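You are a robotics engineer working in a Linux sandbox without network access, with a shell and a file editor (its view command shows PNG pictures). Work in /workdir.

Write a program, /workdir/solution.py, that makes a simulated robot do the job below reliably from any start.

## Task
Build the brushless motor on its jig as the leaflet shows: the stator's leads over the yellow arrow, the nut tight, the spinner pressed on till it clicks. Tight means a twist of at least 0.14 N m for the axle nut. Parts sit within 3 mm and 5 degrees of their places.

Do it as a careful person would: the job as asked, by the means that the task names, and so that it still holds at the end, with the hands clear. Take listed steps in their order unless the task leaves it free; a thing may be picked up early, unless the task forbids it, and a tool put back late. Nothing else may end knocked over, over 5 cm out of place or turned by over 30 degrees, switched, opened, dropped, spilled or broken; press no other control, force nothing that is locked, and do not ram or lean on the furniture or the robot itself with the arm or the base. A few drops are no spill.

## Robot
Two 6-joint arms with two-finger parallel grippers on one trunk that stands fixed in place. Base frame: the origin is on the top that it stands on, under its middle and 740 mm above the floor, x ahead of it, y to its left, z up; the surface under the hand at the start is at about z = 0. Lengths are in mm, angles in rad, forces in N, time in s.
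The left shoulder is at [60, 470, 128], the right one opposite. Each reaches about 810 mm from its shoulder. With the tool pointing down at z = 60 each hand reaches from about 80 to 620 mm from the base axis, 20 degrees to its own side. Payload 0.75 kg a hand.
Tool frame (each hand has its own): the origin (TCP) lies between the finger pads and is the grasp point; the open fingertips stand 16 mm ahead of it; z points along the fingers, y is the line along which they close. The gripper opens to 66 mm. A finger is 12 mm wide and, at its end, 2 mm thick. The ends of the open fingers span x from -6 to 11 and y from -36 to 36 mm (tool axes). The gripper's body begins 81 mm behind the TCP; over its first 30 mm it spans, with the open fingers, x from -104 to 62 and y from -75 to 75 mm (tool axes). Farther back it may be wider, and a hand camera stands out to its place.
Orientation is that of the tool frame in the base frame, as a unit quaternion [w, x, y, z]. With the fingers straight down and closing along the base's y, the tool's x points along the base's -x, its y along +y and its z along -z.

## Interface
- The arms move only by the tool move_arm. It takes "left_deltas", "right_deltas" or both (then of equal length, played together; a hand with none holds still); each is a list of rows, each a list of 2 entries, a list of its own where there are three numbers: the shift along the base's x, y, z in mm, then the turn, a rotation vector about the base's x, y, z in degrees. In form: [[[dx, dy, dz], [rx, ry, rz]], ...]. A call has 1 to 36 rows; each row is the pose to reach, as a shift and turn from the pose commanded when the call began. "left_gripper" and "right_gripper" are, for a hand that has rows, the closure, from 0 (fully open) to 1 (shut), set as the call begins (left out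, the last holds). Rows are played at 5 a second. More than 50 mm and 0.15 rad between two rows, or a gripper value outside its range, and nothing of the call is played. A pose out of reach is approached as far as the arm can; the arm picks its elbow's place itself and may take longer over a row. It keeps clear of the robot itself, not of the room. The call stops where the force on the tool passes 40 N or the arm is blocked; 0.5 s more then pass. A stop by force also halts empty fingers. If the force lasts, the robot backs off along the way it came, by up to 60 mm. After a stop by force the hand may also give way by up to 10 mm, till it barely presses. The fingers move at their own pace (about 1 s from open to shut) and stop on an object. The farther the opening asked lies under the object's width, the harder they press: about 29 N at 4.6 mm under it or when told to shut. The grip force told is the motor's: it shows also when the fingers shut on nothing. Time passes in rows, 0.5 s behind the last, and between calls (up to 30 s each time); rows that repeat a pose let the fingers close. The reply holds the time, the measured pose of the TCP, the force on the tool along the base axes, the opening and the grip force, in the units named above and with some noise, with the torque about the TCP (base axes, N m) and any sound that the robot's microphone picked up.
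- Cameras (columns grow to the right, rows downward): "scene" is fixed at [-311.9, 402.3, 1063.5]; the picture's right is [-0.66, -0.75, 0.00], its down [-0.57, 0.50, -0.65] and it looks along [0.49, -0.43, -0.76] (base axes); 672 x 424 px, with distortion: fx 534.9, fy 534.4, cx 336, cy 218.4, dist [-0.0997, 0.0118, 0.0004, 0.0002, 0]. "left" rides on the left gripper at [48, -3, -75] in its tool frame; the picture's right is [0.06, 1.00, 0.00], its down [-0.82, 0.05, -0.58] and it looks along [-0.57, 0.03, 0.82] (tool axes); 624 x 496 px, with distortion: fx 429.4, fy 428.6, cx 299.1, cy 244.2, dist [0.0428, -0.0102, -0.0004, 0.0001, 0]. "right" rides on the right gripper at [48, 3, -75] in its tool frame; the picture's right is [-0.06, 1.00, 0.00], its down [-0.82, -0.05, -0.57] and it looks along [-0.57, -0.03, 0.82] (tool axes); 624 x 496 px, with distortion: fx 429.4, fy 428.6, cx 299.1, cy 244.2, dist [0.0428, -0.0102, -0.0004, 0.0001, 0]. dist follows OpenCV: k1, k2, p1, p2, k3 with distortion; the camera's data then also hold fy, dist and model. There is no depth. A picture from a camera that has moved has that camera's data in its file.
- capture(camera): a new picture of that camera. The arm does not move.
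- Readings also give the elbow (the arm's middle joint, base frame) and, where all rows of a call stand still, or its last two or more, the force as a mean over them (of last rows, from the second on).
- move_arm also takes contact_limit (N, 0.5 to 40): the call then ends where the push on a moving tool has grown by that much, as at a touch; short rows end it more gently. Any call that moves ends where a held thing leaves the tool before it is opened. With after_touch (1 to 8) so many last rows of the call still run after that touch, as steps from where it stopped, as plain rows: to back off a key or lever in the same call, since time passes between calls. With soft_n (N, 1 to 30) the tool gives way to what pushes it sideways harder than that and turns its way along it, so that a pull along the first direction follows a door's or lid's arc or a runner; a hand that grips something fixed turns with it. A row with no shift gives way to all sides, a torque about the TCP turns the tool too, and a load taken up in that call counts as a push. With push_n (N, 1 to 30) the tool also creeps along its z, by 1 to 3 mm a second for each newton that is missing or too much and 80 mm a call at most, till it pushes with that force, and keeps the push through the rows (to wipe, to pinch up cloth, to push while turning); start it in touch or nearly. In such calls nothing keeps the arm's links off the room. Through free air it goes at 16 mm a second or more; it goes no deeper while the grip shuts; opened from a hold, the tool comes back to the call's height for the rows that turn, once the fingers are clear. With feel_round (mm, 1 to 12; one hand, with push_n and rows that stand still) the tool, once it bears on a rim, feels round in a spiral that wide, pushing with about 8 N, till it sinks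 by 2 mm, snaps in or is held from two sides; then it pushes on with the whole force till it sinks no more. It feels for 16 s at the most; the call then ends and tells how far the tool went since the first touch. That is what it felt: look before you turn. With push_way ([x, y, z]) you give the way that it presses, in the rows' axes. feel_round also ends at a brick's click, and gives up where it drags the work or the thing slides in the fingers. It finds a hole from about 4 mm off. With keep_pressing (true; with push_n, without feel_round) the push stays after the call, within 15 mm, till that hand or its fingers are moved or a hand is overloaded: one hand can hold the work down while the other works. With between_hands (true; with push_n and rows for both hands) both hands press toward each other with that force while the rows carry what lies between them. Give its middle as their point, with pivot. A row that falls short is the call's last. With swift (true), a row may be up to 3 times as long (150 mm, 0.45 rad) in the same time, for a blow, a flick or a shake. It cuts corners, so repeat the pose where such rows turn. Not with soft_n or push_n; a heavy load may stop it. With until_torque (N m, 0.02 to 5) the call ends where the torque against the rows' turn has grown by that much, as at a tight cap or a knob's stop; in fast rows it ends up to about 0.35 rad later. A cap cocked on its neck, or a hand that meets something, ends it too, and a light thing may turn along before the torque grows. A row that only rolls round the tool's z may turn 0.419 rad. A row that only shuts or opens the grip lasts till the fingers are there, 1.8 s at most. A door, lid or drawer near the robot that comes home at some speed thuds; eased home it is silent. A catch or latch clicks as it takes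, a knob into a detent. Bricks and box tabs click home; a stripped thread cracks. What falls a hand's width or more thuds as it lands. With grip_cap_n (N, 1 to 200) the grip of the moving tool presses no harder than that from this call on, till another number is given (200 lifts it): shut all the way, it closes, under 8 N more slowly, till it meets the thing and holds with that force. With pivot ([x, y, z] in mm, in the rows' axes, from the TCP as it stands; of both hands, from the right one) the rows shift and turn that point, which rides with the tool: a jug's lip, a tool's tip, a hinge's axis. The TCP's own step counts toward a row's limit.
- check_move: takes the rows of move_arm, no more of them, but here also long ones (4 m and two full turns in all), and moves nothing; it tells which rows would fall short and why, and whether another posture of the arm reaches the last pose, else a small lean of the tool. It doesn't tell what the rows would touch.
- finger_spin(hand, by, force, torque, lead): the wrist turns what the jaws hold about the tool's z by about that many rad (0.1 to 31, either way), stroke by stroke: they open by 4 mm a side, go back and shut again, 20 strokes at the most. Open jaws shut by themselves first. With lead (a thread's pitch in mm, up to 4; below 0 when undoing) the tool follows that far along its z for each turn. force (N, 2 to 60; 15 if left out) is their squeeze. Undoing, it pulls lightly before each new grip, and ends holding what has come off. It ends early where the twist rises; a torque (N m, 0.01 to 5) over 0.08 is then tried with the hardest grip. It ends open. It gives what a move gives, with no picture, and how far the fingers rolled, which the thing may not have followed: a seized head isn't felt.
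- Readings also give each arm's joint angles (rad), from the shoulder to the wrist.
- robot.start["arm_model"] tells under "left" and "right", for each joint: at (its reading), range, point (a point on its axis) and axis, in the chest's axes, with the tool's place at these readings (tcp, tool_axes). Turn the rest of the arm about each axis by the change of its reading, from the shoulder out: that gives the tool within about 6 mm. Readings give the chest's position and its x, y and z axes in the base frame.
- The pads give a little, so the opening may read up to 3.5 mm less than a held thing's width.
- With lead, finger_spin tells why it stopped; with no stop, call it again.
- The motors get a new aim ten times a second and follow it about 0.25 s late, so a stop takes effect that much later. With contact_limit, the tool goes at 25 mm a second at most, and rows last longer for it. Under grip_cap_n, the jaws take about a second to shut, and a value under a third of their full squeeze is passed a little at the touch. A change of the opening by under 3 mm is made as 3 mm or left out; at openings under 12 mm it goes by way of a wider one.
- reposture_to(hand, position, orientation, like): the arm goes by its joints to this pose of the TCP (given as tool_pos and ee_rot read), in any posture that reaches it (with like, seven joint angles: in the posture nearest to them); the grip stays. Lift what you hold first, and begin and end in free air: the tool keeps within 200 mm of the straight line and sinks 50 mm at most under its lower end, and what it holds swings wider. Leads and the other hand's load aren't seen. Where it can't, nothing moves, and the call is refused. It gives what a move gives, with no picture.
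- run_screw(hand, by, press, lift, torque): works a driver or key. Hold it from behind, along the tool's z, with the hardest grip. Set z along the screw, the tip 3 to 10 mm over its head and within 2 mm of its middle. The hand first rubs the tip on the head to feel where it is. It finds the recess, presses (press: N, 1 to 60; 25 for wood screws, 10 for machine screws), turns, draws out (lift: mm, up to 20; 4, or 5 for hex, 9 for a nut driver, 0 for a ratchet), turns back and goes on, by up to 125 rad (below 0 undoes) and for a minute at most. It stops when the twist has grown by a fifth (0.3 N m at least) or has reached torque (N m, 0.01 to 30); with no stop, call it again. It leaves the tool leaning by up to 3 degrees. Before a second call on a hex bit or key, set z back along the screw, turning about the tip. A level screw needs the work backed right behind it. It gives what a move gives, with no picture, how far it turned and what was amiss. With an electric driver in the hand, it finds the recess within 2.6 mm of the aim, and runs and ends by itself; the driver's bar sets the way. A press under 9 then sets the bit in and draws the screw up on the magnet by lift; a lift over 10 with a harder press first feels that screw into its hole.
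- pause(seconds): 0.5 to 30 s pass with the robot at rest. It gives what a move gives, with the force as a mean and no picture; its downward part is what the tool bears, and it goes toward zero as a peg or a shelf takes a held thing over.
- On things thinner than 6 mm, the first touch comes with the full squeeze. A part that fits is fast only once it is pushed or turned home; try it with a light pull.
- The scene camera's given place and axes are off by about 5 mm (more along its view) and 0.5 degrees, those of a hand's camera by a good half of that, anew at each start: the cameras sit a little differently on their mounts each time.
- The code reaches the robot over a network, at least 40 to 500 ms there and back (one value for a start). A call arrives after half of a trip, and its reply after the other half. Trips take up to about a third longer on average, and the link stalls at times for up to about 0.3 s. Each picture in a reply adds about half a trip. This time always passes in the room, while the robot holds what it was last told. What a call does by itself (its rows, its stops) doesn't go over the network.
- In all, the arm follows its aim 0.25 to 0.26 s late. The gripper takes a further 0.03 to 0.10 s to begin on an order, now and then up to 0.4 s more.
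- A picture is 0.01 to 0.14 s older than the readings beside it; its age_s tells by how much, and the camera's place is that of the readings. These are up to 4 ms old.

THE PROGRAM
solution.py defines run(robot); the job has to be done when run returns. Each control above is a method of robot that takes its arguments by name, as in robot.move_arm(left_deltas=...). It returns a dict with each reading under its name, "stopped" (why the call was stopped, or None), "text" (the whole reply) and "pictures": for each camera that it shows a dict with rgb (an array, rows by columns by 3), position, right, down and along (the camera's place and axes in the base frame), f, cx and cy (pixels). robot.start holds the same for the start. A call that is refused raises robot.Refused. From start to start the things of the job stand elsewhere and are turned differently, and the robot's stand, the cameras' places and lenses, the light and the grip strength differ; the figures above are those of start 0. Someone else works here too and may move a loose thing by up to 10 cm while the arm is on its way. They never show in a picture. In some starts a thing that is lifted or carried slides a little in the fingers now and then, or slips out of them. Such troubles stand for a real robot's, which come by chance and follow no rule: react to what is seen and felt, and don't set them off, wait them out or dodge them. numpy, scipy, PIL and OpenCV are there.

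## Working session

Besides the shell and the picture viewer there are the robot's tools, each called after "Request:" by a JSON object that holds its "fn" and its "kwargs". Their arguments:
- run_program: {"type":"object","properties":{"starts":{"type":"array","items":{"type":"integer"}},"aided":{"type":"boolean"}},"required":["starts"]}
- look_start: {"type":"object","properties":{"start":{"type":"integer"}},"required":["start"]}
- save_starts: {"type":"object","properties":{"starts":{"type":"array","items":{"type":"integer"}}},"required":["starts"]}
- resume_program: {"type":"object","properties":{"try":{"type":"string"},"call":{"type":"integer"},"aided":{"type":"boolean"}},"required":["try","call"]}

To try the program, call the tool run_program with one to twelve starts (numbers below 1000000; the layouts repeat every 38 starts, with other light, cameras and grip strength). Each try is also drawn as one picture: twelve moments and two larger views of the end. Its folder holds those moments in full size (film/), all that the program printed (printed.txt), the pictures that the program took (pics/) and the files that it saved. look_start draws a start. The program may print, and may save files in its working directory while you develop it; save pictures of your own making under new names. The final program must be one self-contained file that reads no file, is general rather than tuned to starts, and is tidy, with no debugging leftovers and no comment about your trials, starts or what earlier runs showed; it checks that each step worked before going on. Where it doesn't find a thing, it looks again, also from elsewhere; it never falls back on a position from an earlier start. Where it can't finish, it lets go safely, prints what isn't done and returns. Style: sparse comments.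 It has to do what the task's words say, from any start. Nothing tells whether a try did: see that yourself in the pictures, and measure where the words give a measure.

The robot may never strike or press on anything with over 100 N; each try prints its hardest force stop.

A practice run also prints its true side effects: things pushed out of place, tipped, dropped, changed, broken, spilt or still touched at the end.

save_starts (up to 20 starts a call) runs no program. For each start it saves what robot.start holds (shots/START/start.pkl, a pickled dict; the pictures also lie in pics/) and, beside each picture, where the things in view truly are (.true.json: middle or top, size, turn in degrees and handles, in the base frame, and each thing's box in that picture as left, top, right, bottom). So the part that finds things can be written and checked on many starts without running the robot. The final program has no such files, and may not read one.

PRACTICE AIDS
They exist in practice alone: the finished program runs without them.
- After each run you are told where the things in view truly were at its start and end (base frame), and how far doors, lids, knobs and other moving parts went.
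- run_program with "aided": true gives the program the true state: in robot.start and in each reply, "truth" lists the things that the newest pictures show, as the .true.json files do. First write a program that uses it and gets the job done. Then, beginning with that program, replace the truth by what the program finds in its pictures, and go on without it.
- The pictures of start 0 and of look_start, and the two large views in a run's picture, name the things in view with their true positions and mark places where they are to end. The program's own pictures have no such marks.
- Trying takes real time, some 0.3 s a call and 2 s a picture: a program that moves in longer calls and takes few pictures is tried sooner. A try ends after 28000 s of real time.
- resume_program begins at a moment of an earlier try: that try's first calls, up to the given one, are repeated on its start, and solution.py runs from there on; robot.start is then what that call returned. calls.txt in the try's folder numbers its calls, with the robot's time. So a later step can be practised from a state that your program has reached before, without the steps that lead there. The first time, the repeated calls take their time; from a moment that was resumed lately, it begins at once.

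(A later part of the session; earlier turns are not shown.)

```bash
cd /workdir; cat src/65* src/70*
```

```text
# ---------------------------------------------------------------- planning moves

HOVER = 36.0
PAD = 3.6  # The middle of the finger pads lies this far toward the camera from the tool's axis.


def within_reach(hand, T):
    """Joints for a pose, or for one a little nearer to or farther from the shoulder."""
    outward = unit((T[:3, 3] - hand.chain.shoulder) * [1, 1, 0])
    for change in (0, -15, 15, -35, 35, -70, 70, -120):
        q = hand.joints(shift(outward * change) @ T)
        if q is not None:
            return q
    return None


def twist(hand, tools):
    """How far the wrist has to roll for these tool poses."""
    outward = unit((tools[..., :3, 3] - hand.chain.shoulder) * [1, 1, 0])
    return np.arccos(np.clip((tools[..., :3, 1] * np.cross(Z, outward)).sum(-1), -1, 1))


def comfortable(hand, tools):
    return all(q is not None and hand.chain.at_ease(q) for q in map(hand.joints, tools))


def route(hand, room, goal, onward=()):
    """A clear path of joint poses to a goal, as low as it can be; None if there is none."""
    balls = gripper_balls(round(hand.width))
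    if hand.part:
        balls = np.concatenate([balls, load_balls(hand.part, hand.held)])
    now, end, beyond = hand.tool(), hand.joints(goal), [hand.joints(T) for T in onward]
    if any(q is None for q in [end, *beyond]):
        return None
    middle = pose(facing(0), [290, 0.5 * hand.chain.shoulder[1], 230])
    ways = [(height, []) for height in (0, 85, 118, 150, 200, 260)] + [(170, [middle])]
    for height, detour in ways[int(norm(goal[:2, 3] - now[:2, 3]) > 70):]:
        raised = [[shift(Z * (height - T[2, 3])) @ T] if T[2, 3] < height - 5 else [] for T in (now, goal)]
        stops = [hand.q, *(within_reach(hand, T) for T in raised[0] + detour + raised[1]), end]
        if any(q is None for q in stops):
            continue
        legs = list(zip(stops, stops[1:]))
        poses = np.array([now] + [hand.tool(q) for a, b in legs for q in hand.between(a, b, 10)])
        gaps = room.gaps(poses, balls)
        needed = [gaps[k] - 1 + 0.25 * norm(poses[:, :3, 3] - poses[k, :3, 3])[:, None] for k in (0, -1)]
        if (gaps >= np.minimum(12, np.minimum(*needed))).all():
            path = [q for a, b in legs for q in [a] + hand.between(a, b)][1:]
            if all(map(hand.chain.tucked_in, path[2:])) and hand.allowed(path + beyond):
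                return path
    return None


def viewpoint(hand, target, turn, lean, distance):
    """The tool pose from which the camera sees a target just beyond the fingertips."""
    R = facing(azimuth(target - hand.chain.shoulder) + turn, lean)
    return pose(R, target - R @ (hand.seat[:3, 3] + distance * np.array([-0.45, 0, 0.893])))


def grasps(part, T):
    """Tool poses in the frame of a part at T that come from above, with a cost for each."""
    up = T[2, :3]
    if abs(up[2]) > 0.87:
        yaws, reach = np.radians(np.arange(5, 360, 10)), 3
    else:
        yaws = azimuth(up) + np.radians([0, 12, -12, 24, -24, 180, 168, 192, 156, 204])
        reach = 0.35 * part.radius
    found = []
    for yaw in yaws:
        for lean in np.radians(np.arange(-180, 180, 7.5)):
            R = facing(yaw, lean)
            if up @ R[:, 2] > -0.6 or up[2] > 0.87 and abs(lean) > 0.8:
                continue
            height = min(part.tips + 3 + 4 * abs(np.sin(lean)), part.height - 3 * (abs(lean) > 0.8))
            if up[2] < -0.87:
                height = min(height, part.height / 2)
            pad = np.array([0 if part is NUT and lean == 0 else PAD, 0, 16 - reach])
            cost = 4 * np.arccos(min(1, -up @ R[:, 2])) ** 2 + 12 * (up @ R[:, 1]) ** 2
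            found.append((pose(R, Z * height - R @ pad), cost + (part is STATOR and abs(R[0, 1]) > 0.8)))
    return np.array([G for G, _ in found]), np.array([cost for _, cost in found])


class OnAxle:
    """The poses in which a part can end on the axle."""

    def __init__(self, jig, part):
        poses = spun(jig @ shift(Z * part.seat))
        self.poses = poses[[len(poses) // 2]] if part is STATOR else poses
        self.rise = max(AXLE_TOP, NUT.seat + NUT.height * (part is SPINNER)) + 14 - part.seat
        self.steepest = 0.1 if part is NUT else 1.45 if part is SPINNER else 1.0

    def ends(self, held):
        return self.poses


class SetAside:
    """Poses in which a part can rest on free spots, standing or else lying."""
    rise, steepest = 30, 1.0

    def __init__(self, part, spots, lying):
        self.part, self.spots, self.lying = part, spots, lying

    def ends(self, held):
        if not self.lying:
            return np.concatenate([spun(spot, 8) for spot in self.spots])
        up = unit(-inv(held)[:3, 2] * [1, 1, 0])
        laid = pose(np.array([Z, np.cross(up, Z), up]), Z * self.part.radius) @ shift(-self.part.middle)
        return self.spots @ laid


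def best_place(hand, room, part, held, goal):
    """The cheapest of a goal's poses that the hand can take a part down to, and its cost."""
    places = goal.ends(held)
    places = places[slant(places @ inv(held)) < goal.steepest]
    tools = places @ inv(held)
    if len(tools):
        costs = room.crowding(shift(Z * 2.5) @ tools, gripper_balls(round(part.waist + 6)), [part])
        costs += 0.5 * twist(hand, tools) ** 2 + 4 * slant(tools) ** 2
        for k in np.argsort(costs)[:min(40, np.isfinite(costs).sum())]:
            if comfortable(hand, [shift(Z * up) @ tools[k] for up in (-3, goal.rise)]):
                return places[k], costs[k]
    return None, np.inf


def best_grasps(hand, room, part, T, goal, tried=()):
    """Grasps that are clear and in reach at both ends, as (cost, grasp, opening), best first."""
    choices, base_costs = grasps(part, T)
    for tool in tried:
        if norm(tool[:3, 3] - T[:3, 3]) < 50:
            base_costs += 2.0 * (abs((T @ choices)[:, :3, 1] @ tool[:3, 1]) > 0.93)
    useful = [slant(goal.ends(inv(G))[:1] @ G)[0] < goal.steepest - 0.05 for G in choices]
    choices, base_costs = choices[useful], base_costs[useful]
    tools, options, found = T @ choices, [], []
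    for spare, extra in ((15, 0), (9, 1.5)) if len(tools) else ():
        opening = min(66, round(part.waist + spare))
        costs = base_costs + extra + 0.15 * twist(hand, tools) ** 2
        for back in (0, 15, HOVER):
            costs = costs + room.crowding(tools @ shift(-Z * back), gripper_balls(opening), [part]) / 2
        options += [(cost, G, opening) for cost, G in zip(costs, choices) if cost < np.inf]
    for cost, G, opening in sorted(options, key=lambda option: option[0]):
        if comfortable(hand, [T @ G, T @ G @ shift(-Z * HOVER), shift(Z * 30) @ T @ G]):
            cost += best_place(hand, room, part, inv(G), goal)[1]
            if cost < np.inf:
                found.append((cost, G, opening))
            if len(found) == 12:
                break
    return sorted(found, key=lambda option: option[0])


def free_spots(hand, room, part, lying):
    """Clear places on the table or a board that a hand can reach, and the right one take a part from."""
    width = {STATOR: 40, SPINNER: 32}.get(part, part.radius + 4)
    points = lattice((140, -540, 0), (500, 140, 0), 12)
    points[:, 2] = room.ground(points, width + 6)
    points = points[np.isfinite(points[:, 2])]
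    spots = np.array([shift(P) for P in points])
    ring = np.concatenate([arc(r, z, 10, ANY)[:, 0] for r in (width, width / 2, 1) for z in (6, 22)])
    gaps = room.gaps(spots, np.c_[ring, np.zeros(len(ring))], ["table", "boards", part]).min(1)
    far = np.maximum(norm(points[:, :2] - hand.chain.shoulder[:2]), norm(points[:, :2] - RIGHT_SHOULDER))
    costs = np.maximum(1 - gaps / 45, 0) * 3 + (np.maximum(abs(far - 400) - 90, 0) / 80) ** 2
    chosen = []
    for k in np.argsort(np.where(gaps > 8, costs, np.inf))[:(gaps > 8).sum()]:
        if all(norm(points[k] - spot[:3, 3]) > 45 for spot in chosen):
            chosen.append(spots[k])
        if len(chosen) == 5:
            break
    if not lying or not chosen:
        return np.array(chosen)
    spots = np.concatenate([spun(spot, 12) for spot in chosen])
    tools = spots @ pose(facing(np.pi, 0.75), Z * (part.radius + 12))
    near = norm((tools @ [0, 0, -200, 1])[:, :2] - RIGHT_SHOULDER)
    clear = room.gaps(tools, gripper_balls(round(part.waist + 15)), ["table", part]).min(1) > 4
    return spots[clear & (near > 230) & (near < 520)]


# ---------------------------------------------------------------- looking round

PARKING = {"left": pose(facing(0), [330, 450, 260]), "right": pose(facing(0), [330, -450, 260])}
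TURNS = (0, 0.7, -0.7, 1.5, -1.5, 2.3, -2.3)
SURVEY = {"right": [(x, y, 10) for k, x in enumerate((130, 270, 410, 540))
                    for y in (-520, -345, -170, 5, 180)[::-1 if k % 2 else 1]],
          "left": [(x, y, 10) for x in (150, 330, 510) for y in (60, 220, 380)]}
TILES = lattice((0, -720, 0), (700, 460, 0), 66)


class Bench:
    """The two hands and what is known of the things round them."""

    def __init__(self, robot):
        self.robot = robot
        self.right, self.left = Hand(robot, "right"), Hand(robot, "left")
        self.room = Room()
        self.room.set_walls(610, -610)  # The hands keep inside these till the walls have been seen.
        self.jig, self.stack = None, []
        self.loose = {}
        self.last_seen = {part: np.array([300.0, -150, 0]) for part in PARTS}
        self.mistaken = {part: [] for part in PARTS}

    def set_jig(self, T):
        self.jig = pose(rot(Z * azimuth(T[:3, 0])), T[:3, 3] * [1, 1, 0])
        self.room.set_jig(self.jig, self.stack)

    def set_part(self, part, T):
        self.loose[part], self.room.solids[part], self.last_seen[part] = T, part_solids(part, T), T[:3, 3]

    def unset_part(self, part):
        self.loose.pop(part, None)
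        self.room.solids.pop(part, None)

    def travel(self, hand, goal, onward=()):
        """Goes to a pose by a clear way; tells whether there was one."""
        path = route(hand, self.room, goal, onward)
        done = path is not None and hand.follow(path)
        say("travel", hand.side, goal[:3, 3], path and len(path), done, hand.tool()[:3, 3] - goal[:3, 3], hand.reply["stopped"]) #dev
        return done

    def park(self, hand):
        hand.grip(66)
        if not any(self.travel(hand, shift(P) @ PARKING[hand.side]) for P in ((0, 0, 0), (-40, 0, 30), (0, 0, 60))):
            raise Trouble(f"the {hand.side} arm cannot get out of the way")

    def ready(self, hand):
        """Clears the way for a hand."""
        other = self.left if hand is self.right else self.right
        if norm(other.tool()[:3, 3] - PARKING[other.side][:3, 3]) > 90:
            self.park(other)
        if not hand.sights:
            self.calibrate(hand)

    def view(self, hand, target, wishes):
        """A picture of a target from the first of some (turn, lean, distance) that can be reached."""
        for wish in wishes:
            T = viewpoint(hand, target, *wish)
            sight = np.linspace(apply(T, hand.seat[:3, 3]), target, 12)[:-3]
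            if (hand.joints(T) is not None and self.room.gaps(T, gripper_balls(66)).min() > 15
                    and self.room.gaps(np.eye(4), np.c_[sight, np.zeros(9)], ["axle"]).min() > 5
                    and self.travel(hand, T)):
                return hand.look()
        return None

    def calibrate(self, hand):
        """Learns an arm's flaws by looking at the jig from several sides."""
        if hand is self.right:
            views = [[(turn, lean, distance)] for turn, lean, distance in [
                (0, 0, 320), (0, -0.3, 215), (1.2, 0.1, 210), (2.3, -0.1, 210), (0, 0.1, 205),
                (-1.2, 0.1, 210), (-2.3, -0.1, 210), (-0.6, -0.2, 270), (0.5, 0.45, 230)]]
        else:
            views = [[(turn, lean + more, distance + 150 * more) for more in np.arange(0, 0.65, 0.1)]
                     for turn, lean, distance in [(0, 0.1, 340), (0.35, 0.3, 290), (-0.35, 0.3, 290),
                                                  (0, 0.5, 260), (0, 0.2, 250)]]
        pictures = []
        for wishes in views:
            picture = self.view(hand, apply(self.jig, Z * 35), wishes)
            if picture is None:
                continue
            pictures.append(picture)
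            if len(pictures) == 1:
                hand.find_fingers(pictures)
                picture.pose = hand.camera(picture.q)
            guess = self.jig
            if len(hand.sights) < 3:
                guess = spot_jig(picture, self.jig[:3, 3], 60, azimuth(self.jig[:3, 0]) + np.arange(-2, 3) * 0.07)[0]
            fit = Fit([picture], jig_shape(self.stack), guess, [30, 30, 30, 0.1, 0.1, 0.1], (10, 7, 5, 3, 2, 2))
            say("cal", hand.side, fit.hits, fit.quality, offset(self.jig, fit.pose) * DEG) #dev
            if fit.quality > 0.55 and fit.hits > 40:
                if not self.right.sights:
                    self.set_jig(self.jig @ inv(fit.pose) @ by_arrow(picture, fit.pose))
                    fit = Fit([picture], jig_shape(), by_arrow(picture, fit.pose), fit.slack, (3, 2))
                hand.learn(picture, self.jig, fit)
        if len(hand.sights) < 2 or not hand.find_fingers(pictures):
            raise Trouble(f"the {hand.side} arm could not take its bearings from the jig")
        hand.learn()
        say("flaws", hand.flaws[:12] * 1000, hand.flaws[12:15], hand.flaws[15:18] * 1000, hand.flaws[18:], offset(hand.mount, hand.seat) * DEG, hand.bias) #dev

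    def sight_jig(self, picture, part=None, T=None):
        """The jig's pose as this picture has it, leaving out what a part at T covers."""
        view, shape = picture.without(T, part.radius + 1, 0, part.height) if part else picture, jig_shape(self.stack)
        fit = Fit([view], shape, self.jig, [1.5, 1.5, 1, 0.004, 0.004, 0.01], (7, 5, 3, 2, 2))
        if fit.quality < 0.65:
            starts = [best_shift(view, shape, self.jig @ pose(rot(Z * yaw)), 25)[1] for yaw in np.arange(-3, 4) * 0.05]
            fit = most_hits([fit] + [Fit([view], shape, S, fit.slack, (5, 3, 2, 2)) for S in starts])
        say("jig", fit.hits, fit.quality, offset(self.jig, fit.pose) * DEG) #dev
        if fit.quality < 0.5 or fit.hits < 20:
            return self.jig
        self.set_jig(fit.pose)
        return fit.pose

    def survey(self, hand, targets):
        wishes = [(turn, lean, 340) for turn in (0, 0.8, -0.8, 1.7, -1.7) for lean in (-0.15, 0.05, 0.25, 0.45)]
        pictures = [picture for P in targets if (picture := self.view(hand, np.array(P, float), wishes))]
        for picture in pictures:
            self.room.cover(picture, ["robot", "leaflet", "axle"])
        return pictures

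    def look_round(self):
        """Finds the jig, the things that stand about and the parts."""
        for hand in (self.left, self.right):
            self.park(hand)
        for away in (0, 0, 90):
            if away:
                self.travel(self.right, shift([-away, 0, away]) @ PARKING["right"])
            scene = Picture(self.robot.capture(camera="scene")["pictures"]["scene"])
            if (jig := find_jig(scene)) is not None:
                break
        else:
            raise Trouble("the jig is not to be seen")
        self.set_jig(jig)
        self.room.set_leaflet(find_leaflet(scene, self.jig))
        self.ready(self.right)
        mark("survey") #dev
        pictures = self.survey(self.right, SURVEY["right"])
        mark("survey") #dev
        plan = wood_plan(pictures)
        self.room.set_walls(table_reach(plan[305:], PLAN[305:, 0, 0]), table_reach(plan[:, 95::-1].T, PLAN[0, 95::-1, 1]))
        boards = find_boards(pictures, plan)
        for T in boards:
            self.room.add_board(T)
        for part in (STATOR, BELL, LOWER_BEARING, UPPER_BEARING, COLLAR, SPACER, NUT, SPINNER):
            self.pick_out(part, pictures, TILES, 0.45)
        boards.sort(key=lambda T: norm(T[:3, 3] - self.last_seen[SPACER]) - norm(T[:3, 3] - self.last_seen[COLLAR]))
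        for T, pegs in zip(boards, (STATOR_PEGS, ROTOR_PEGS)):
            self.room.add_pegs(T, pegs)

    def pick_out(self, part, pictures, tiles, least):
        score, T = find_part(pictures, self.room, part, tiles, self.mistaken[part])
        if score > least:
            self.set_part(part, T)
            say("found", part.name, score, truth(part, T, True)) #dev
        return score > least

    def search(self, part):
        """Looks for a part: round where it last was, then everywhere, then with the other hand."""
        near = self.last_seen[part] * [1, 1, 0]
        pictures = self.survey(self.right, near + [(-60, -60, 10), (-60, 60, 10), (60, 60, 10), (60, -60, 10)])
        if self.pick_out(part, pictures, TILES[norm(TILES - near) < 200], 0.7):
            return
        pictures += self.survey(self.right, SURVEY["right"])
        if self.pick_out(part, pictures, TILES, 0.6):
            return
        self.ready(self.left)
        pictures += self.survey(self.left, SURVEY["left"])
        self.ready(self.right)
        if not self.pick_out(part, pictures, TILES, 0.4):
            raise Lost(f"the {part.name} is nowhere to be seen")

    def locate(self, part):
        """Has a close look at a loose part, searching for it if it is not where it was."""
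        self.right.grip(66)
        for _ in range(4):
            if part not in self.loose:
                self.search(part)
            T = self.loose[part]
            for turns in (TURNS, TURNS[3:] + TURNS[1:3], TURNS[::-1]):
                wishes = [(turn, lean, distance) for distance in (190, 240, 300, 380)
                          for lean in (0, 0.25, 0.5) for turn in turns]
                picture = self.view(self.right, apply(T, part.middle), wishes)
                if picture is None:
                    return T
                fit = recognise(picture, part, T, 10, 3, 0.2)
                say("locate", part.name, fit.hits, fit.quality, offset(T, fit.pose) * DEG, "truth", truth(part, fit.pose)) #dev
                if fit.quality > 0.6 and (part is not STATOR or fit.leads_seen):
                    self.set_part(part, fit.pose)
                    return fit.pose
                if fit.quality < 0.4:
                    break
            self.unset_part(part)
            self.mistaken[part].append(T[:3, 3])
        raise Trouble(f"the {part.name} cannot be made out")
```

```bash
cd /workdir; cat src/75* src/80*; cat devlog.py d7.py dv.sh
```

```text
# ---------------------------------------------------------------- handling

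class Handler(Bench):
    """Takes, carries and sets down parts."""

    def __init__(self, robot):
        super().__init__(robot)
        self.tried = []

    def take(self, hand, part, options):
        """Grips a loose part by the first grasp that the arm can get to, and lifts it."""
        T = self.loose[part]
        for _, grasp, opening in options:
            hand.grip(opening)
            if self.travel(hand, T @ grasp @ shift(-Z * HOVER), [T @ grasp]):
                break
        else:
            self.tried += [T @ options[0][1], T @ options[-1][1]]
            raise Trouble(f"there is no way to the {part.name}")
        self.tried.append(T @ grasp)
        for span, back in ((12, 5), (4, 0)):
            fit = recognise(hand.look(), part, T, span, 2, 0.08)
            say("take", part.name, fit.hits, fit.quality, offset(T, fit.pose) * DEG, "truth", truth(part, fit.pose)) #dev
            if fit.quality < 0.5:
                raise Trouble(f"the {part.name} is not where it was")
            T = fit.pose
            if back:
                hand.slide(T @ grasp @ shift(-Z * back))
        ok = hand.settle(T @ grasp, 0.9, 0.9, 0.025, (PAD, 0, 13))
        say("settled", ok, offset(T @ grasp, hand.tool()) * DEG, hand.force) #dev
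        if norm(offset(T @ grasp, hand.tool())[:3]) > 3 or norm(hand.force) > 17:
            raise Trouble(f"the fingers met something beside the {part.name}")
        hand.grip(0, grip_cap_n=200)
        say("gripped", hand.width, hand.reply[hand.side + "_grasp_force"], offset(T @ grasp, hand.tool()) * DEG, hand.force) #dev
        self.unset_part(part)
        hand.part, hand.held = part, inv(hand.tool()) @ T
        self.lift_clear(hand)
        self.check_hold(hand, hand.look())

    def lift_clear(self, hand):
        """Lifts the held part off what it lies on, and off the axle if it is round it."""
        foot = (hand.tool() @ hand.held - self.jig)[:3, 3]
        hand.slide(shift(Z * max(28, (AXLE_TOP + 12 - foot[2]) * (norm(foot[:2]) < 20))) @ hand.tool())

    def check_hold(self, hand, picture):
        """Sees how the part now sits between the fingers."""
        part, tool = hand.part, hand.tool()
        fit = recognise(picture, part, tool @ hand.held, 6, 2.5, 0.08)
        if fit.quality < 0.6:
            fit = most_hits([fit, recognise(picture, part, tool @ hand.held, 12, 5, 0.25)])
        say("hold", part.name, hand.width, fit.hits, fit.quality, offset(hand.held, inv(tool) @ fit.pose) * DEG, "truth", truth(part, fit.pose)) #dev
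        if fit.quality < 0.5:
            raise Trouble(f"the {part.name} has turned in the hand")
        hand.held = inv(tool) @ fit.pose

    def bring(self, hand, goal):
        """Carries the held part to above the best of a goal's poses, and gives that pose."""
        place, _ = best_place(hand, self.room, hand.part, hand.held, goal)
        if place is None or not self.travel(hand, shift(Z * goal.rise) @ place @ inv(hand.held), [place @ inv(hand.held)]):
            raise Trouble(f"there is no way to take the {hand.part.name} down")
        return place

    def lower(self, hand, place, end, step=7):
        """Takes the held part straight down to a height over its place, or till it bears; gives its height."""
        def height():
            return (hand.tool() @ hand.held - place)[2, 3]

        aim = height()
        while aim > end:
            aim = max(aim - (step if aim > 10 else min(step, 3.5)), end)
            free = hand.slide(shift(Z * aim) @ place @ inv(hand.held), 3)
            say("down", aim, free, offset(place, hand.tool() @ hand.held) * DEG, hand.force, hand.width, hand.reply["stopped"]) #dev
            if not free or hand.force[2] > 6.5 and height() > aim + 1.8:
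                break
        return height()

    def release(self, hand):
        """Lets go of the held part and draws the fingers clear; gives the part's pose."""
        part, T = hand.part, hand.tool() @ hand.held
        hand.part = None
        hand.grip(min(66, part.waist + 14))
        self.room.solids[part] = part_solids(part, T)
        hand.slide(shift(Z * (60 if part is SPINNER else 30)) @ hand.tool())
        return T

    def set_aside(self, hand, goal):
        part, place = hand.part, self.bring(hand, goal)
        self.lower(hand, place, -6)
        self.set_part(part, self.release(hand))

    def fetch(self, part):
        """Takes a part in the right hand, shifting it first if it lies badly."""
        for shifts in range(4):
            T = self.locate(part)
            options = best_grasps(self.right, self.room, part, T, OnAxle(self.jig, part), self.tried)
            say("grasps", [(round(float(c), 1), round(float(np.degrees(slant(T @ g)))), o) for c, g, o in options]) #dev
            cost = options[0][0] - (5 if part is SPINNER else 0) if options else np.inf
            if options and (shifts or cost < 4.5) or not self.shift_part(part, cost - 2):
                if not options:
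                    raise Trouble(f"neither hand can take the {part.name} where it lies")
                return self.take(self.right, part, options)
        raise Trouble(f"the {part.name} cannot be taken")

    def shift_part(self, part, limit):
        """Moves a part to where the right hand can take it well, if that costs less than a limit."""
        plans = []
        for hand, extra in ((self.right, 0), (self.left, 1.5)):
            for lying in (False, True)[:1 + (part is SPINNER)]:
                goal = SetAside(part, free_spots(hand, self.room, part, lying), lying)
                options = best_grasps(hand, self.room, part, self.loose[part], goal, self.tried) if len(goal.spots) else []
                say("shift", hand.side, lying, len(goal.spots), [(round(float(c), 1), round(float(np.degrees(slant(self.loose[part] @ g)))), o) for c, g, o in options]) #dev
                if options and options[0][0] + extra < limit:
                    plans.append((-options[0][0] - extra, hand, goal, options))
        if plans:
            _, hand, goal, options = highest(plans)
            self.ready(hand)
            self.take(hand, part, options)
            self.set_aside(hand, goal)
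            self.ready(self.right)
        return bool(plans)

    def free_hands(self):
        """Sets down what a hand still holds and backs it away."""
        for hand in (self.left, self.right):
            if part := hand.part:
                self.lift_clear(hand)
                for lying in (False, True)[:1 + (part is SPINNER)]:
                    goal = SetAside(part, free_spots(hand, self.room, part, lying), lying)
                    if hand.part and len(goal.spots) and best_place(hand, self.room, part, hand.held, goal)[0] is not None:
                        self.set_aside(hand, goal)
                if hand.part:
                    self.put_back(hand)
            elif hand.tool()[2, 3] < 150:
                hand.grip(min(66, hand.width + 12))
                hand.slide(hand.tool() @ shift(-Z * HOVER))

    def recover(self, part):
        if part not in self.loose:
            self.last_seen[part] = min((hand.tool()[:3, 3] for hand in (self.left, self.right)), key=lambda P: P[2])
        self.free_hands()
        self.ready(self.right)

    def put_back(self, hand):
        part, place = hand.part, self.tried[-1] @ hand.held
        self.travel(hand, shift(Z * 30) @ self.tried[-1])
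        self.lower(hand, place, -3)
        self.set_part(part, self.release(hand))


# ---------------------------------------------------------------- the job

NUT_START, NUT_PITCH, ROLL_END = 85.0, 1.25, 2.72
NUT_TORQUE = 0.19  # More than the 0.14 N m asked for, as the reading is noisy.


class Builder(Handler):
    def inspect(self, part):
        """How far a part on the axle is off its seat; None if it is not on the axle."""
        hand, seat = self.right, OnAxle(np.eye(4), part).poses[0]
        hand.grip(66)
        pictures = []
        for first, lean in ((0.5, 0.1), (0, 0.5), (-1.2, 0.3)):
            picture = self.view(hand, apply(self.jig @ seat, part.middle), [(first + turn, lean, 175) for turn in TURNS])
            if picture:
                picture.pose = inv(self.sight_jig(picture, part, self.jig @ seat)) @ picture.pose
                pictures.append(picture)
            if len(pictures) > 1:
                fit = on_axle(pictures, part, seat)
                say("inspect", part.name, fit.hits, fit.quality, offset(seat, fit.pose) * DEG, "truth", truth(part, self.jig @ fit.pose)) #dev
                if fit.quality > 0.55:
                    self.set_part(part, self.jig @ fit.pose)
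                    return offset(seat, fit.pose)
        return None

    def line_up(self, on_jig, height):
        """Brings the held part to a height over its place on the jig; gives the place as last seen."""
        hand = self.right
        for _ in range(5):
            picture = hand.look()
            self.check_hold(hand, picture)
            place = self.sight_jig(picture, hand.part, hand.tool() @ hand.held) @ on_jig
            over = shift(Z * height) @ place
            miss = offset(over, hand.tool() @ hand.held)
            say("miss", miss * DEG) #dev
            if norm(miss[:2]) < 0.9 and abs(miss[2]) < 2 and norm(miss[3:5]) < 0.03 and abs(miss[5]) < 0.035:
                break
            if norm(miss[:3]) > 5 or norm(miss[3:]) > 0.06:
                hand.slide(over @ inv(hand.held), 4)
            hand.settle(over @ inv(hand.held), 0.6, 1.3, 0.015, hand.held[:3, 3])
        if norm(offset(over, hand.tool() @ hand.held)[:2]) > 3:
            raise Trouble(f"the {hand.part.name} cannot be lined up with the axle")
        return place

    def thread_on(self, part):
        """Lowers the held part over the axle till it rests."""
        hand, goal = self.right, OnAxle(self.jig, part)
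        rest = NUT_START - NUT.seat if part is NUT else 0
        on_jig = inv(self.jig) @ self.bring(hand, goal) @ shift(Z * rest)
        place = self.line_up(on_jig, goal.rise - rest - 10)
        gate = BOSS_TOP + 3.5 - STATOR.seat
        gap = self.lower(hand, place, gate + 1 if part is STATOR else -1)
        for _ in range(5):
            if gap < 3:
                return
            if part in (LOWER_BEARING, SPACER, UPPER_BEARING) and part.seat + gap < AXLE_TOP - 12:
                return  # It slides the rest of the way by itself.
            place = self.line_up(on_jig, gate if part is STATOR and gap < gate + 4 else gap + 4)
            gap = self.lower(hand, place, -1, 3)
        if gap >= 3:
            raise Trouble(f"the {part.name} does not go down the axle")

    def grip_nut(self, foot, force):
        """Takes a new grip on the nut, with the wrist wound back."""
        hand = self.right
        hand.grip(38)
        hand.roll(-ROLL_END)
        self.sight_jig(hand.look(), NUT, self.jig @ shift(Z * foot))
        tool = pose(facing(azimuth(-hand.tool()[:3, 0])), apply(self.jig, Z * (foot + NUT.tips + 16)))
        if norm(offset(tool, hand.tool())[:3]) > 6:
            hand.slide(tool, 4)
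        hand.settle(tool, 0.9, 1.2, 0.02)
        hand.grip(0, grip_cap_n=force)
        say("nut grip", hand.width, hand.reply["right_grasp_force"], offset(tool, hand.tool()) * DEG, hand.force) #dev
        if hand.width < NUT.waist - 6:
            raise Trouble("the nut has come off the axle")

    def wrench(self, friction):
        """Twists the gripped nut little by little; tells whether it bears the torque asked for."""
        hand, twists = self.right, [0, 0]
        for _ in range(22):
            hand.play([hand.aim + [0, 0, 0, 0, 0, 0.014]] * 3)
            twists.append(hand.moment - friction)
            if sorted(twists)[-2] > NUT_TORQUE:
                break
        say("wrench", friction, np.array(twists) * 100, hand.width) #dev
        return sorted(twists)[-2]

    def tighten(self, foot):
        """Runs the nut down, stroke by stroke, and makes it tight."""
        hand, frictions, twists = self.right, [0.03], []
        self.room.solids[NUT] = part_solids(NUT, self.jig @ shift(Z * foot))
        if hand.part:
            hand.part = None
            end = hand.q[5] + np.clip(2.5 / (norm(hand.held[:2, 3]) + 0.1), 1, 5)
        else:
            yaw = azimuth(self.jig[:3, 3] - hand.chain.shoulder)
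            if not self.travel(hand, pose(facing(yaw), apply(self.jig, Z * (foot + NUT.height + 24)))):
                raise Trouble("there is no way to the nut")
            self.grip_nut(foot, 17)
            end = ROLL_END
        for _ in range(12):
            start = hand.q[5]
            free = hand.roll(min(end, ROLL_END), until_torque=0.13)
            foot, end = foot - (hand.q[5] - start) * NUT_PITCH / (2 * np.pi), ROLL_END
            say("stroke", free, start, hand.q[5], foot, hand.moment, hand.force, hand.width, hand.reply["stopped"], offset(self.jig, hand.tool())[:3]) #dev
            if free:
                frictions.append(hand.moment)
            if foot < NUT.seat - 3:
                break
            if not free or foot < NUT.seat - 0.5:
                self.grip_nut(max(foot, NUT.seat), 200)
                twists.append(self.wrench(max(np.median(frictions), 0.02)))
                if twists[-1] > NUT_TORQUE or len(twists) > 2 and sorted(twists)[-2] > 0.15:
                    hand.grip(38)
                    hand.slide(shift(Z * 30) @ hand.tool())
                    return True
            else:
                self.grip_nut(foot, 17)
        raise Trouble("the nut does not get tight")

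    def press_home(self):
        """Presses on the spinner with the fingers astride its tip; tells whether it has clicked."""
        hand = self.right
        yaw = azimuth(self.jig[:3, 3] - hand.chain.shoulder)
        tool = pose(facing(yaw), apply(self.jig, Z * (SPINNER.seat + 42))) @ shift([-PAD, 0, -16])
        hand.grip(24)
        if not self.travel(hand, shift(Z * 22) @ tool):
            raise Trouble("there is no way to the spinner")
        hand.settle(shift(Z * 5) @ tool, 0.6, 1.5, 0.02)
        for depth in range(-2, 16, 2):
            free = hand.slide(shift(-Z * depth) @ tool, 30)
            say("press", depth, free, offset(tool, hand.tool()) * DEG, hand.force, hand.width, hand.sounds) #dev
            if not free or hand.force[2] > (12 if "snap" in hand.sounds else 30):
                break
        hand.grip(45)
        hand.slide(shift(Z * 30) @ tool)
        return "snap" in hand.sounds

    def put_on(self, part):
        """Fetches a part and leaves it on the axle; tells whether it is fast there."""
        self.fetch(part)
        self.right.sounds = ""
        self.thread_on(part)
        if part is NUT:
            return self.tighten(NUT_START)
        self.release(self.right)
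        return part is not SPINNER

    def mount(self, part):
        """Goes on with a part till it is seen to sit right, and is fast if it has to be."""
        fast, trouble, self.tried = part not in (NUT, SPINNER), None, []
        for _ in range(12):
            try:
                if trouble:
                    self.recover(part)
                    trouble = None
                miss = self.inspect(part) if self.tried and part not in self.loose else None
                loose_nut = (NUT_START - NUT.seat) * (part is NUT and not fast)
                if (miss is None or norm(miss[:2]) > 2.5 or not -3 < miss[2] < 3.3 + loose_nut
                        or norm(miss[3:5]) > 0.07 or part is STATOR and abs(miss[5]) > 0.07):
                    fast = part not in (NUT, SPINNER)
                    fast = self.put_on(part)
                elif not fast:
                    del self.loose[part]
                    fast = self.tighten(NUT.seat + max(miss[2] - 1, 0)) if part is NUT else self.press_home()
                else:
                    self.unset_part(part)
                    self.stack += [(radius, part.seat + low, part.seat + high) for radius, low, high in part.bulk]
                    return self.set_jig(self.jig)
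            except (Trouble, self.robot.Refused) as error:
                say("TROUBLE", error) #dev
                trouble = error
        raise Lost(trouble or f"the {part.name} does not stay in its place")


def run(robot):
    builder, left_to_do = Builder(robot), list(PARTS)
    try:
        builder.look_round()
        while left_to_do:
            mark(left_to_do[0].name, builder) #dev
            builder.mount(left_to_do[0])
            left_to_do.pop(0)
    except (Lost, Trouble, robot.Refused) as trouble:
        print(f"Stopped: {trouble}. Not done: {', '.join(part.name for part in left_to_do)}.")
    for step in (builder.free_hands, lambda: builder.park(builder.left), lambda: builder.park(builder.right)):
        with contextlib.suppress(Trouble, robot.Refused):
            step()


import pickle as _pk, time as _tm, traceback as _tb
DEG=np.array([1,1,1,57.3,57.3,57.3])
NAMES={'stator':'wound stator','lower bearing':'ball bearing','upper bearing':'ball bearing','spacer':'brass spacer','rotor bell':'rotor bell','collar':'axle collar','nut':'axle nut','spinner':'spinner cap'}
SPY=None
class Spy:
    def __init__(s,robot):
        global SPY; SPY=s
        s._r=robot; s.start=robot.start; s.Refused=robot.Refused; s.log=[]; s.truth=robot.start.get('truth'); s.n=0; s.f=open('dev.txt','w'); s.fits=[]; s.shots=[]
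    def __getattr__(s,name):
        fn=getattr(s._r,name)
        def call(**kw):
            o=fn(**kw); s.n+=1
            if 'truth' in o: s.truth=o['truth']
            s.log.append((s.n,name,kw,{k:(v if k!='pictures' else {c:{a:(b if a!='rgb' else cv2.imencode('.png',b)[1]) for a,b in p.items()} for c,p in v.items()}) for k,v in o.items()}))
            for k in o:
                if 'sound' in k or 'heard' in k: say('SOUND',k,o[k])
            return o
        return call
    def save(s,**extra): _pk.dump(dict(start=dict(s.start),log=s.log,fits=s.fits,shots=s.shots,**extra),open('log.pkl','wb'))
def say(*a):
    if SPY is None: return
    with np.printoptions(suppress=True,precision=1,floatmode='fixed',linewidth=200): print(f'[{SPY.n}]',*[round(float(x),2) if isinstance(x,float) else x for x in a],file=SPY.f,flush=True)
def truth(part,T):
    if SPY is None or not SPY.truth: return ''
    c=apply(T,part.middle+(X*11 if part is STATOR else 0)); ts=[t for t in SPY.truth if t['name']==NAMES[part.name]]
    if not ts: return None
    t=min(ts,key=lambda t:norm(c-t['centre'])); return f"{(c-t['centre']).round(1)} T{np.degrees(tilt(T)):.0f}/{t['tilt']}"
_look=Hand.look
def _look2(h):
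    p=_look(h); p.n=SPY.n; p.side=h.side; SPY.shots.append((SPY.n,h.side,p.pose.copy(),h.width,h.seat.copy(),p.q.copy())); return p
Hand.look=_look2
_fit=Fit.__init__
def _fit2(f,pictures,shape,*a,**k):
    _fit(f,pictures,shape,*a,**k); p=pictures[0]
    if SPY is not None and hasattr(p,'n'): SPY.fits.append((p.n,getattr(shape,'__name__',''),p.project(shape(apply(inv(f.pose),p.eye))[:,0],f.pose).astype(np.float32),f.hits,f.quality,f.pose))
Fit.__init__=_fit2
def truth(part,T,anywhere=False):
    if SPY is None or not SPY.truth: return ''
    pool=[t for l in SPY.log[-90:] for t in l[3].get('truth',[])] if anywhere else SPY.truth
    c=apply(T,part.middle+(X*11 if part is STATOR else 0)); ts=[t for t in pool if t['name']==NAMES[part.name]]
    if not ts: return None
    j=[t for t in SPY.start['truth'] if t['name']=='motor jig']
    if j and hasattr(SPY,'jig0'): c=apply(inv(SPY.jig0),c)+[*j[0]['centre'][:2],0]
    t=min(ts,key=lambda t:norm(c-t['centre'])); return f"{(c-t['centre']).round(1)} T{np.degrees(tilt(T)):.0f}/{t['tilt']}"
_cal=Bench.calibrate
def _cal2(b,h):
    _cal(b,h)
    if h is b.right: SPY.jig0=b.jig.copy(); SPY.extra['jig0']=b.jig.copy()
Bench.calibrate=_cal2
def mark(tag,b=None):
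    if tag=='survey': SPY.extra.setdefault('survey',[]).append(SPY.n); return
    say('=====',tag); dump(b,tag)
def _enc(v):
    if isinstance(v,Part): return ('@part',v.name)
    if isinstance(v,Solid): return ('@solid',v.__dict__)
    if isinstance(v,dict): return {_enc(k):_enc(x) for k,x in v.items()}
    if isinstance(v,list): return [_enc(x) for x in v]
    return v
def _dec(v):
    if isinstance(v,tuple) and len(v)==2 and isinstance(v[0],str) and v[0]=='@part': return {p.name:p for p in PARTS}[v[1]]
    if isinstance(v,tuple) and len(v)==2 and isinstance(v[0],str) and v[0]=='@solid': o=Solid.__new__(Solid); o.__dict__.update(v[1]); return o
    if isinstance(v,dict): return {_dec(k):_dec(x) for k,x in v.items()}
    if isinstance(v,list): return [_dec(x) for x in v]
    return v
def dump(b,tag):
    hs=lambda h:{k:v for k,v in h.__dict__.items() if k not in('robot','chain','reply')}
    _pk.dump(dict(n=SPY.n,start=dict(SPY.start),jig0=SPY.jig0,state=_enc(dict(right=hs(b.right),left=hs(b.left),room=b.room.__dict__,bench={k:v for k,v in b.__dict__.items() if k not in('robot','left','right','room')}))),open(f'state_{tag}.pkl','wb'))
def restore(r,run,tag):
    d=_pk.load(open(f'/workdir/runs/{run}/state_{tag}.pkl','rb')); now=r.start; r.start=d['start']; r.n=d['n']; r.jig0=d['jig0']; b=Builder(r); s=_dec(d['state'])
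    for h in(b.right,b.left): h.__dict__.update(s[h.side]); h.reply=now
    b.room.__dict__.update(s['room']); b.__dict__.update(s['bench']); return b
RESUME=None
_run=run
def run(robot):
    r=Spy(robot); r.extra={}; t0=_tm.time()
    try:
        if RESUME:
            b=restore(r,*RESUME[:2]); k=[p.name for p in PARTS].index(RESUME[1])
            for part in PARTS[k:k+RESUME[2]]: mark(part.name,b); b.mount(part)
            b.park(b.right)
        else: _run(r)
    except Exception: say(_tb.format_exc()); print('EXCEPTION')
    say('time',_tm.time()-t0,_tm.process_time()); r.save(**r.extra)
#!/bin/bash
# dv.sh RUN [from] [to] : dev.txt without routine lines
awk -v a=${2:-0} -v b=${3:-99999} '{n=substr($1,2,length($1)-2)+0; if($1!~/^\[/ || (n>=a && n<=b)) print}' runs/$1/dev.txt | grep -vE "${X:-\] (travel|cal|flaws|down|miss|jig|settled|gripped) }" | sed 's/np.float64//g; s/array//g' | cut -c1-${W:-170}
```

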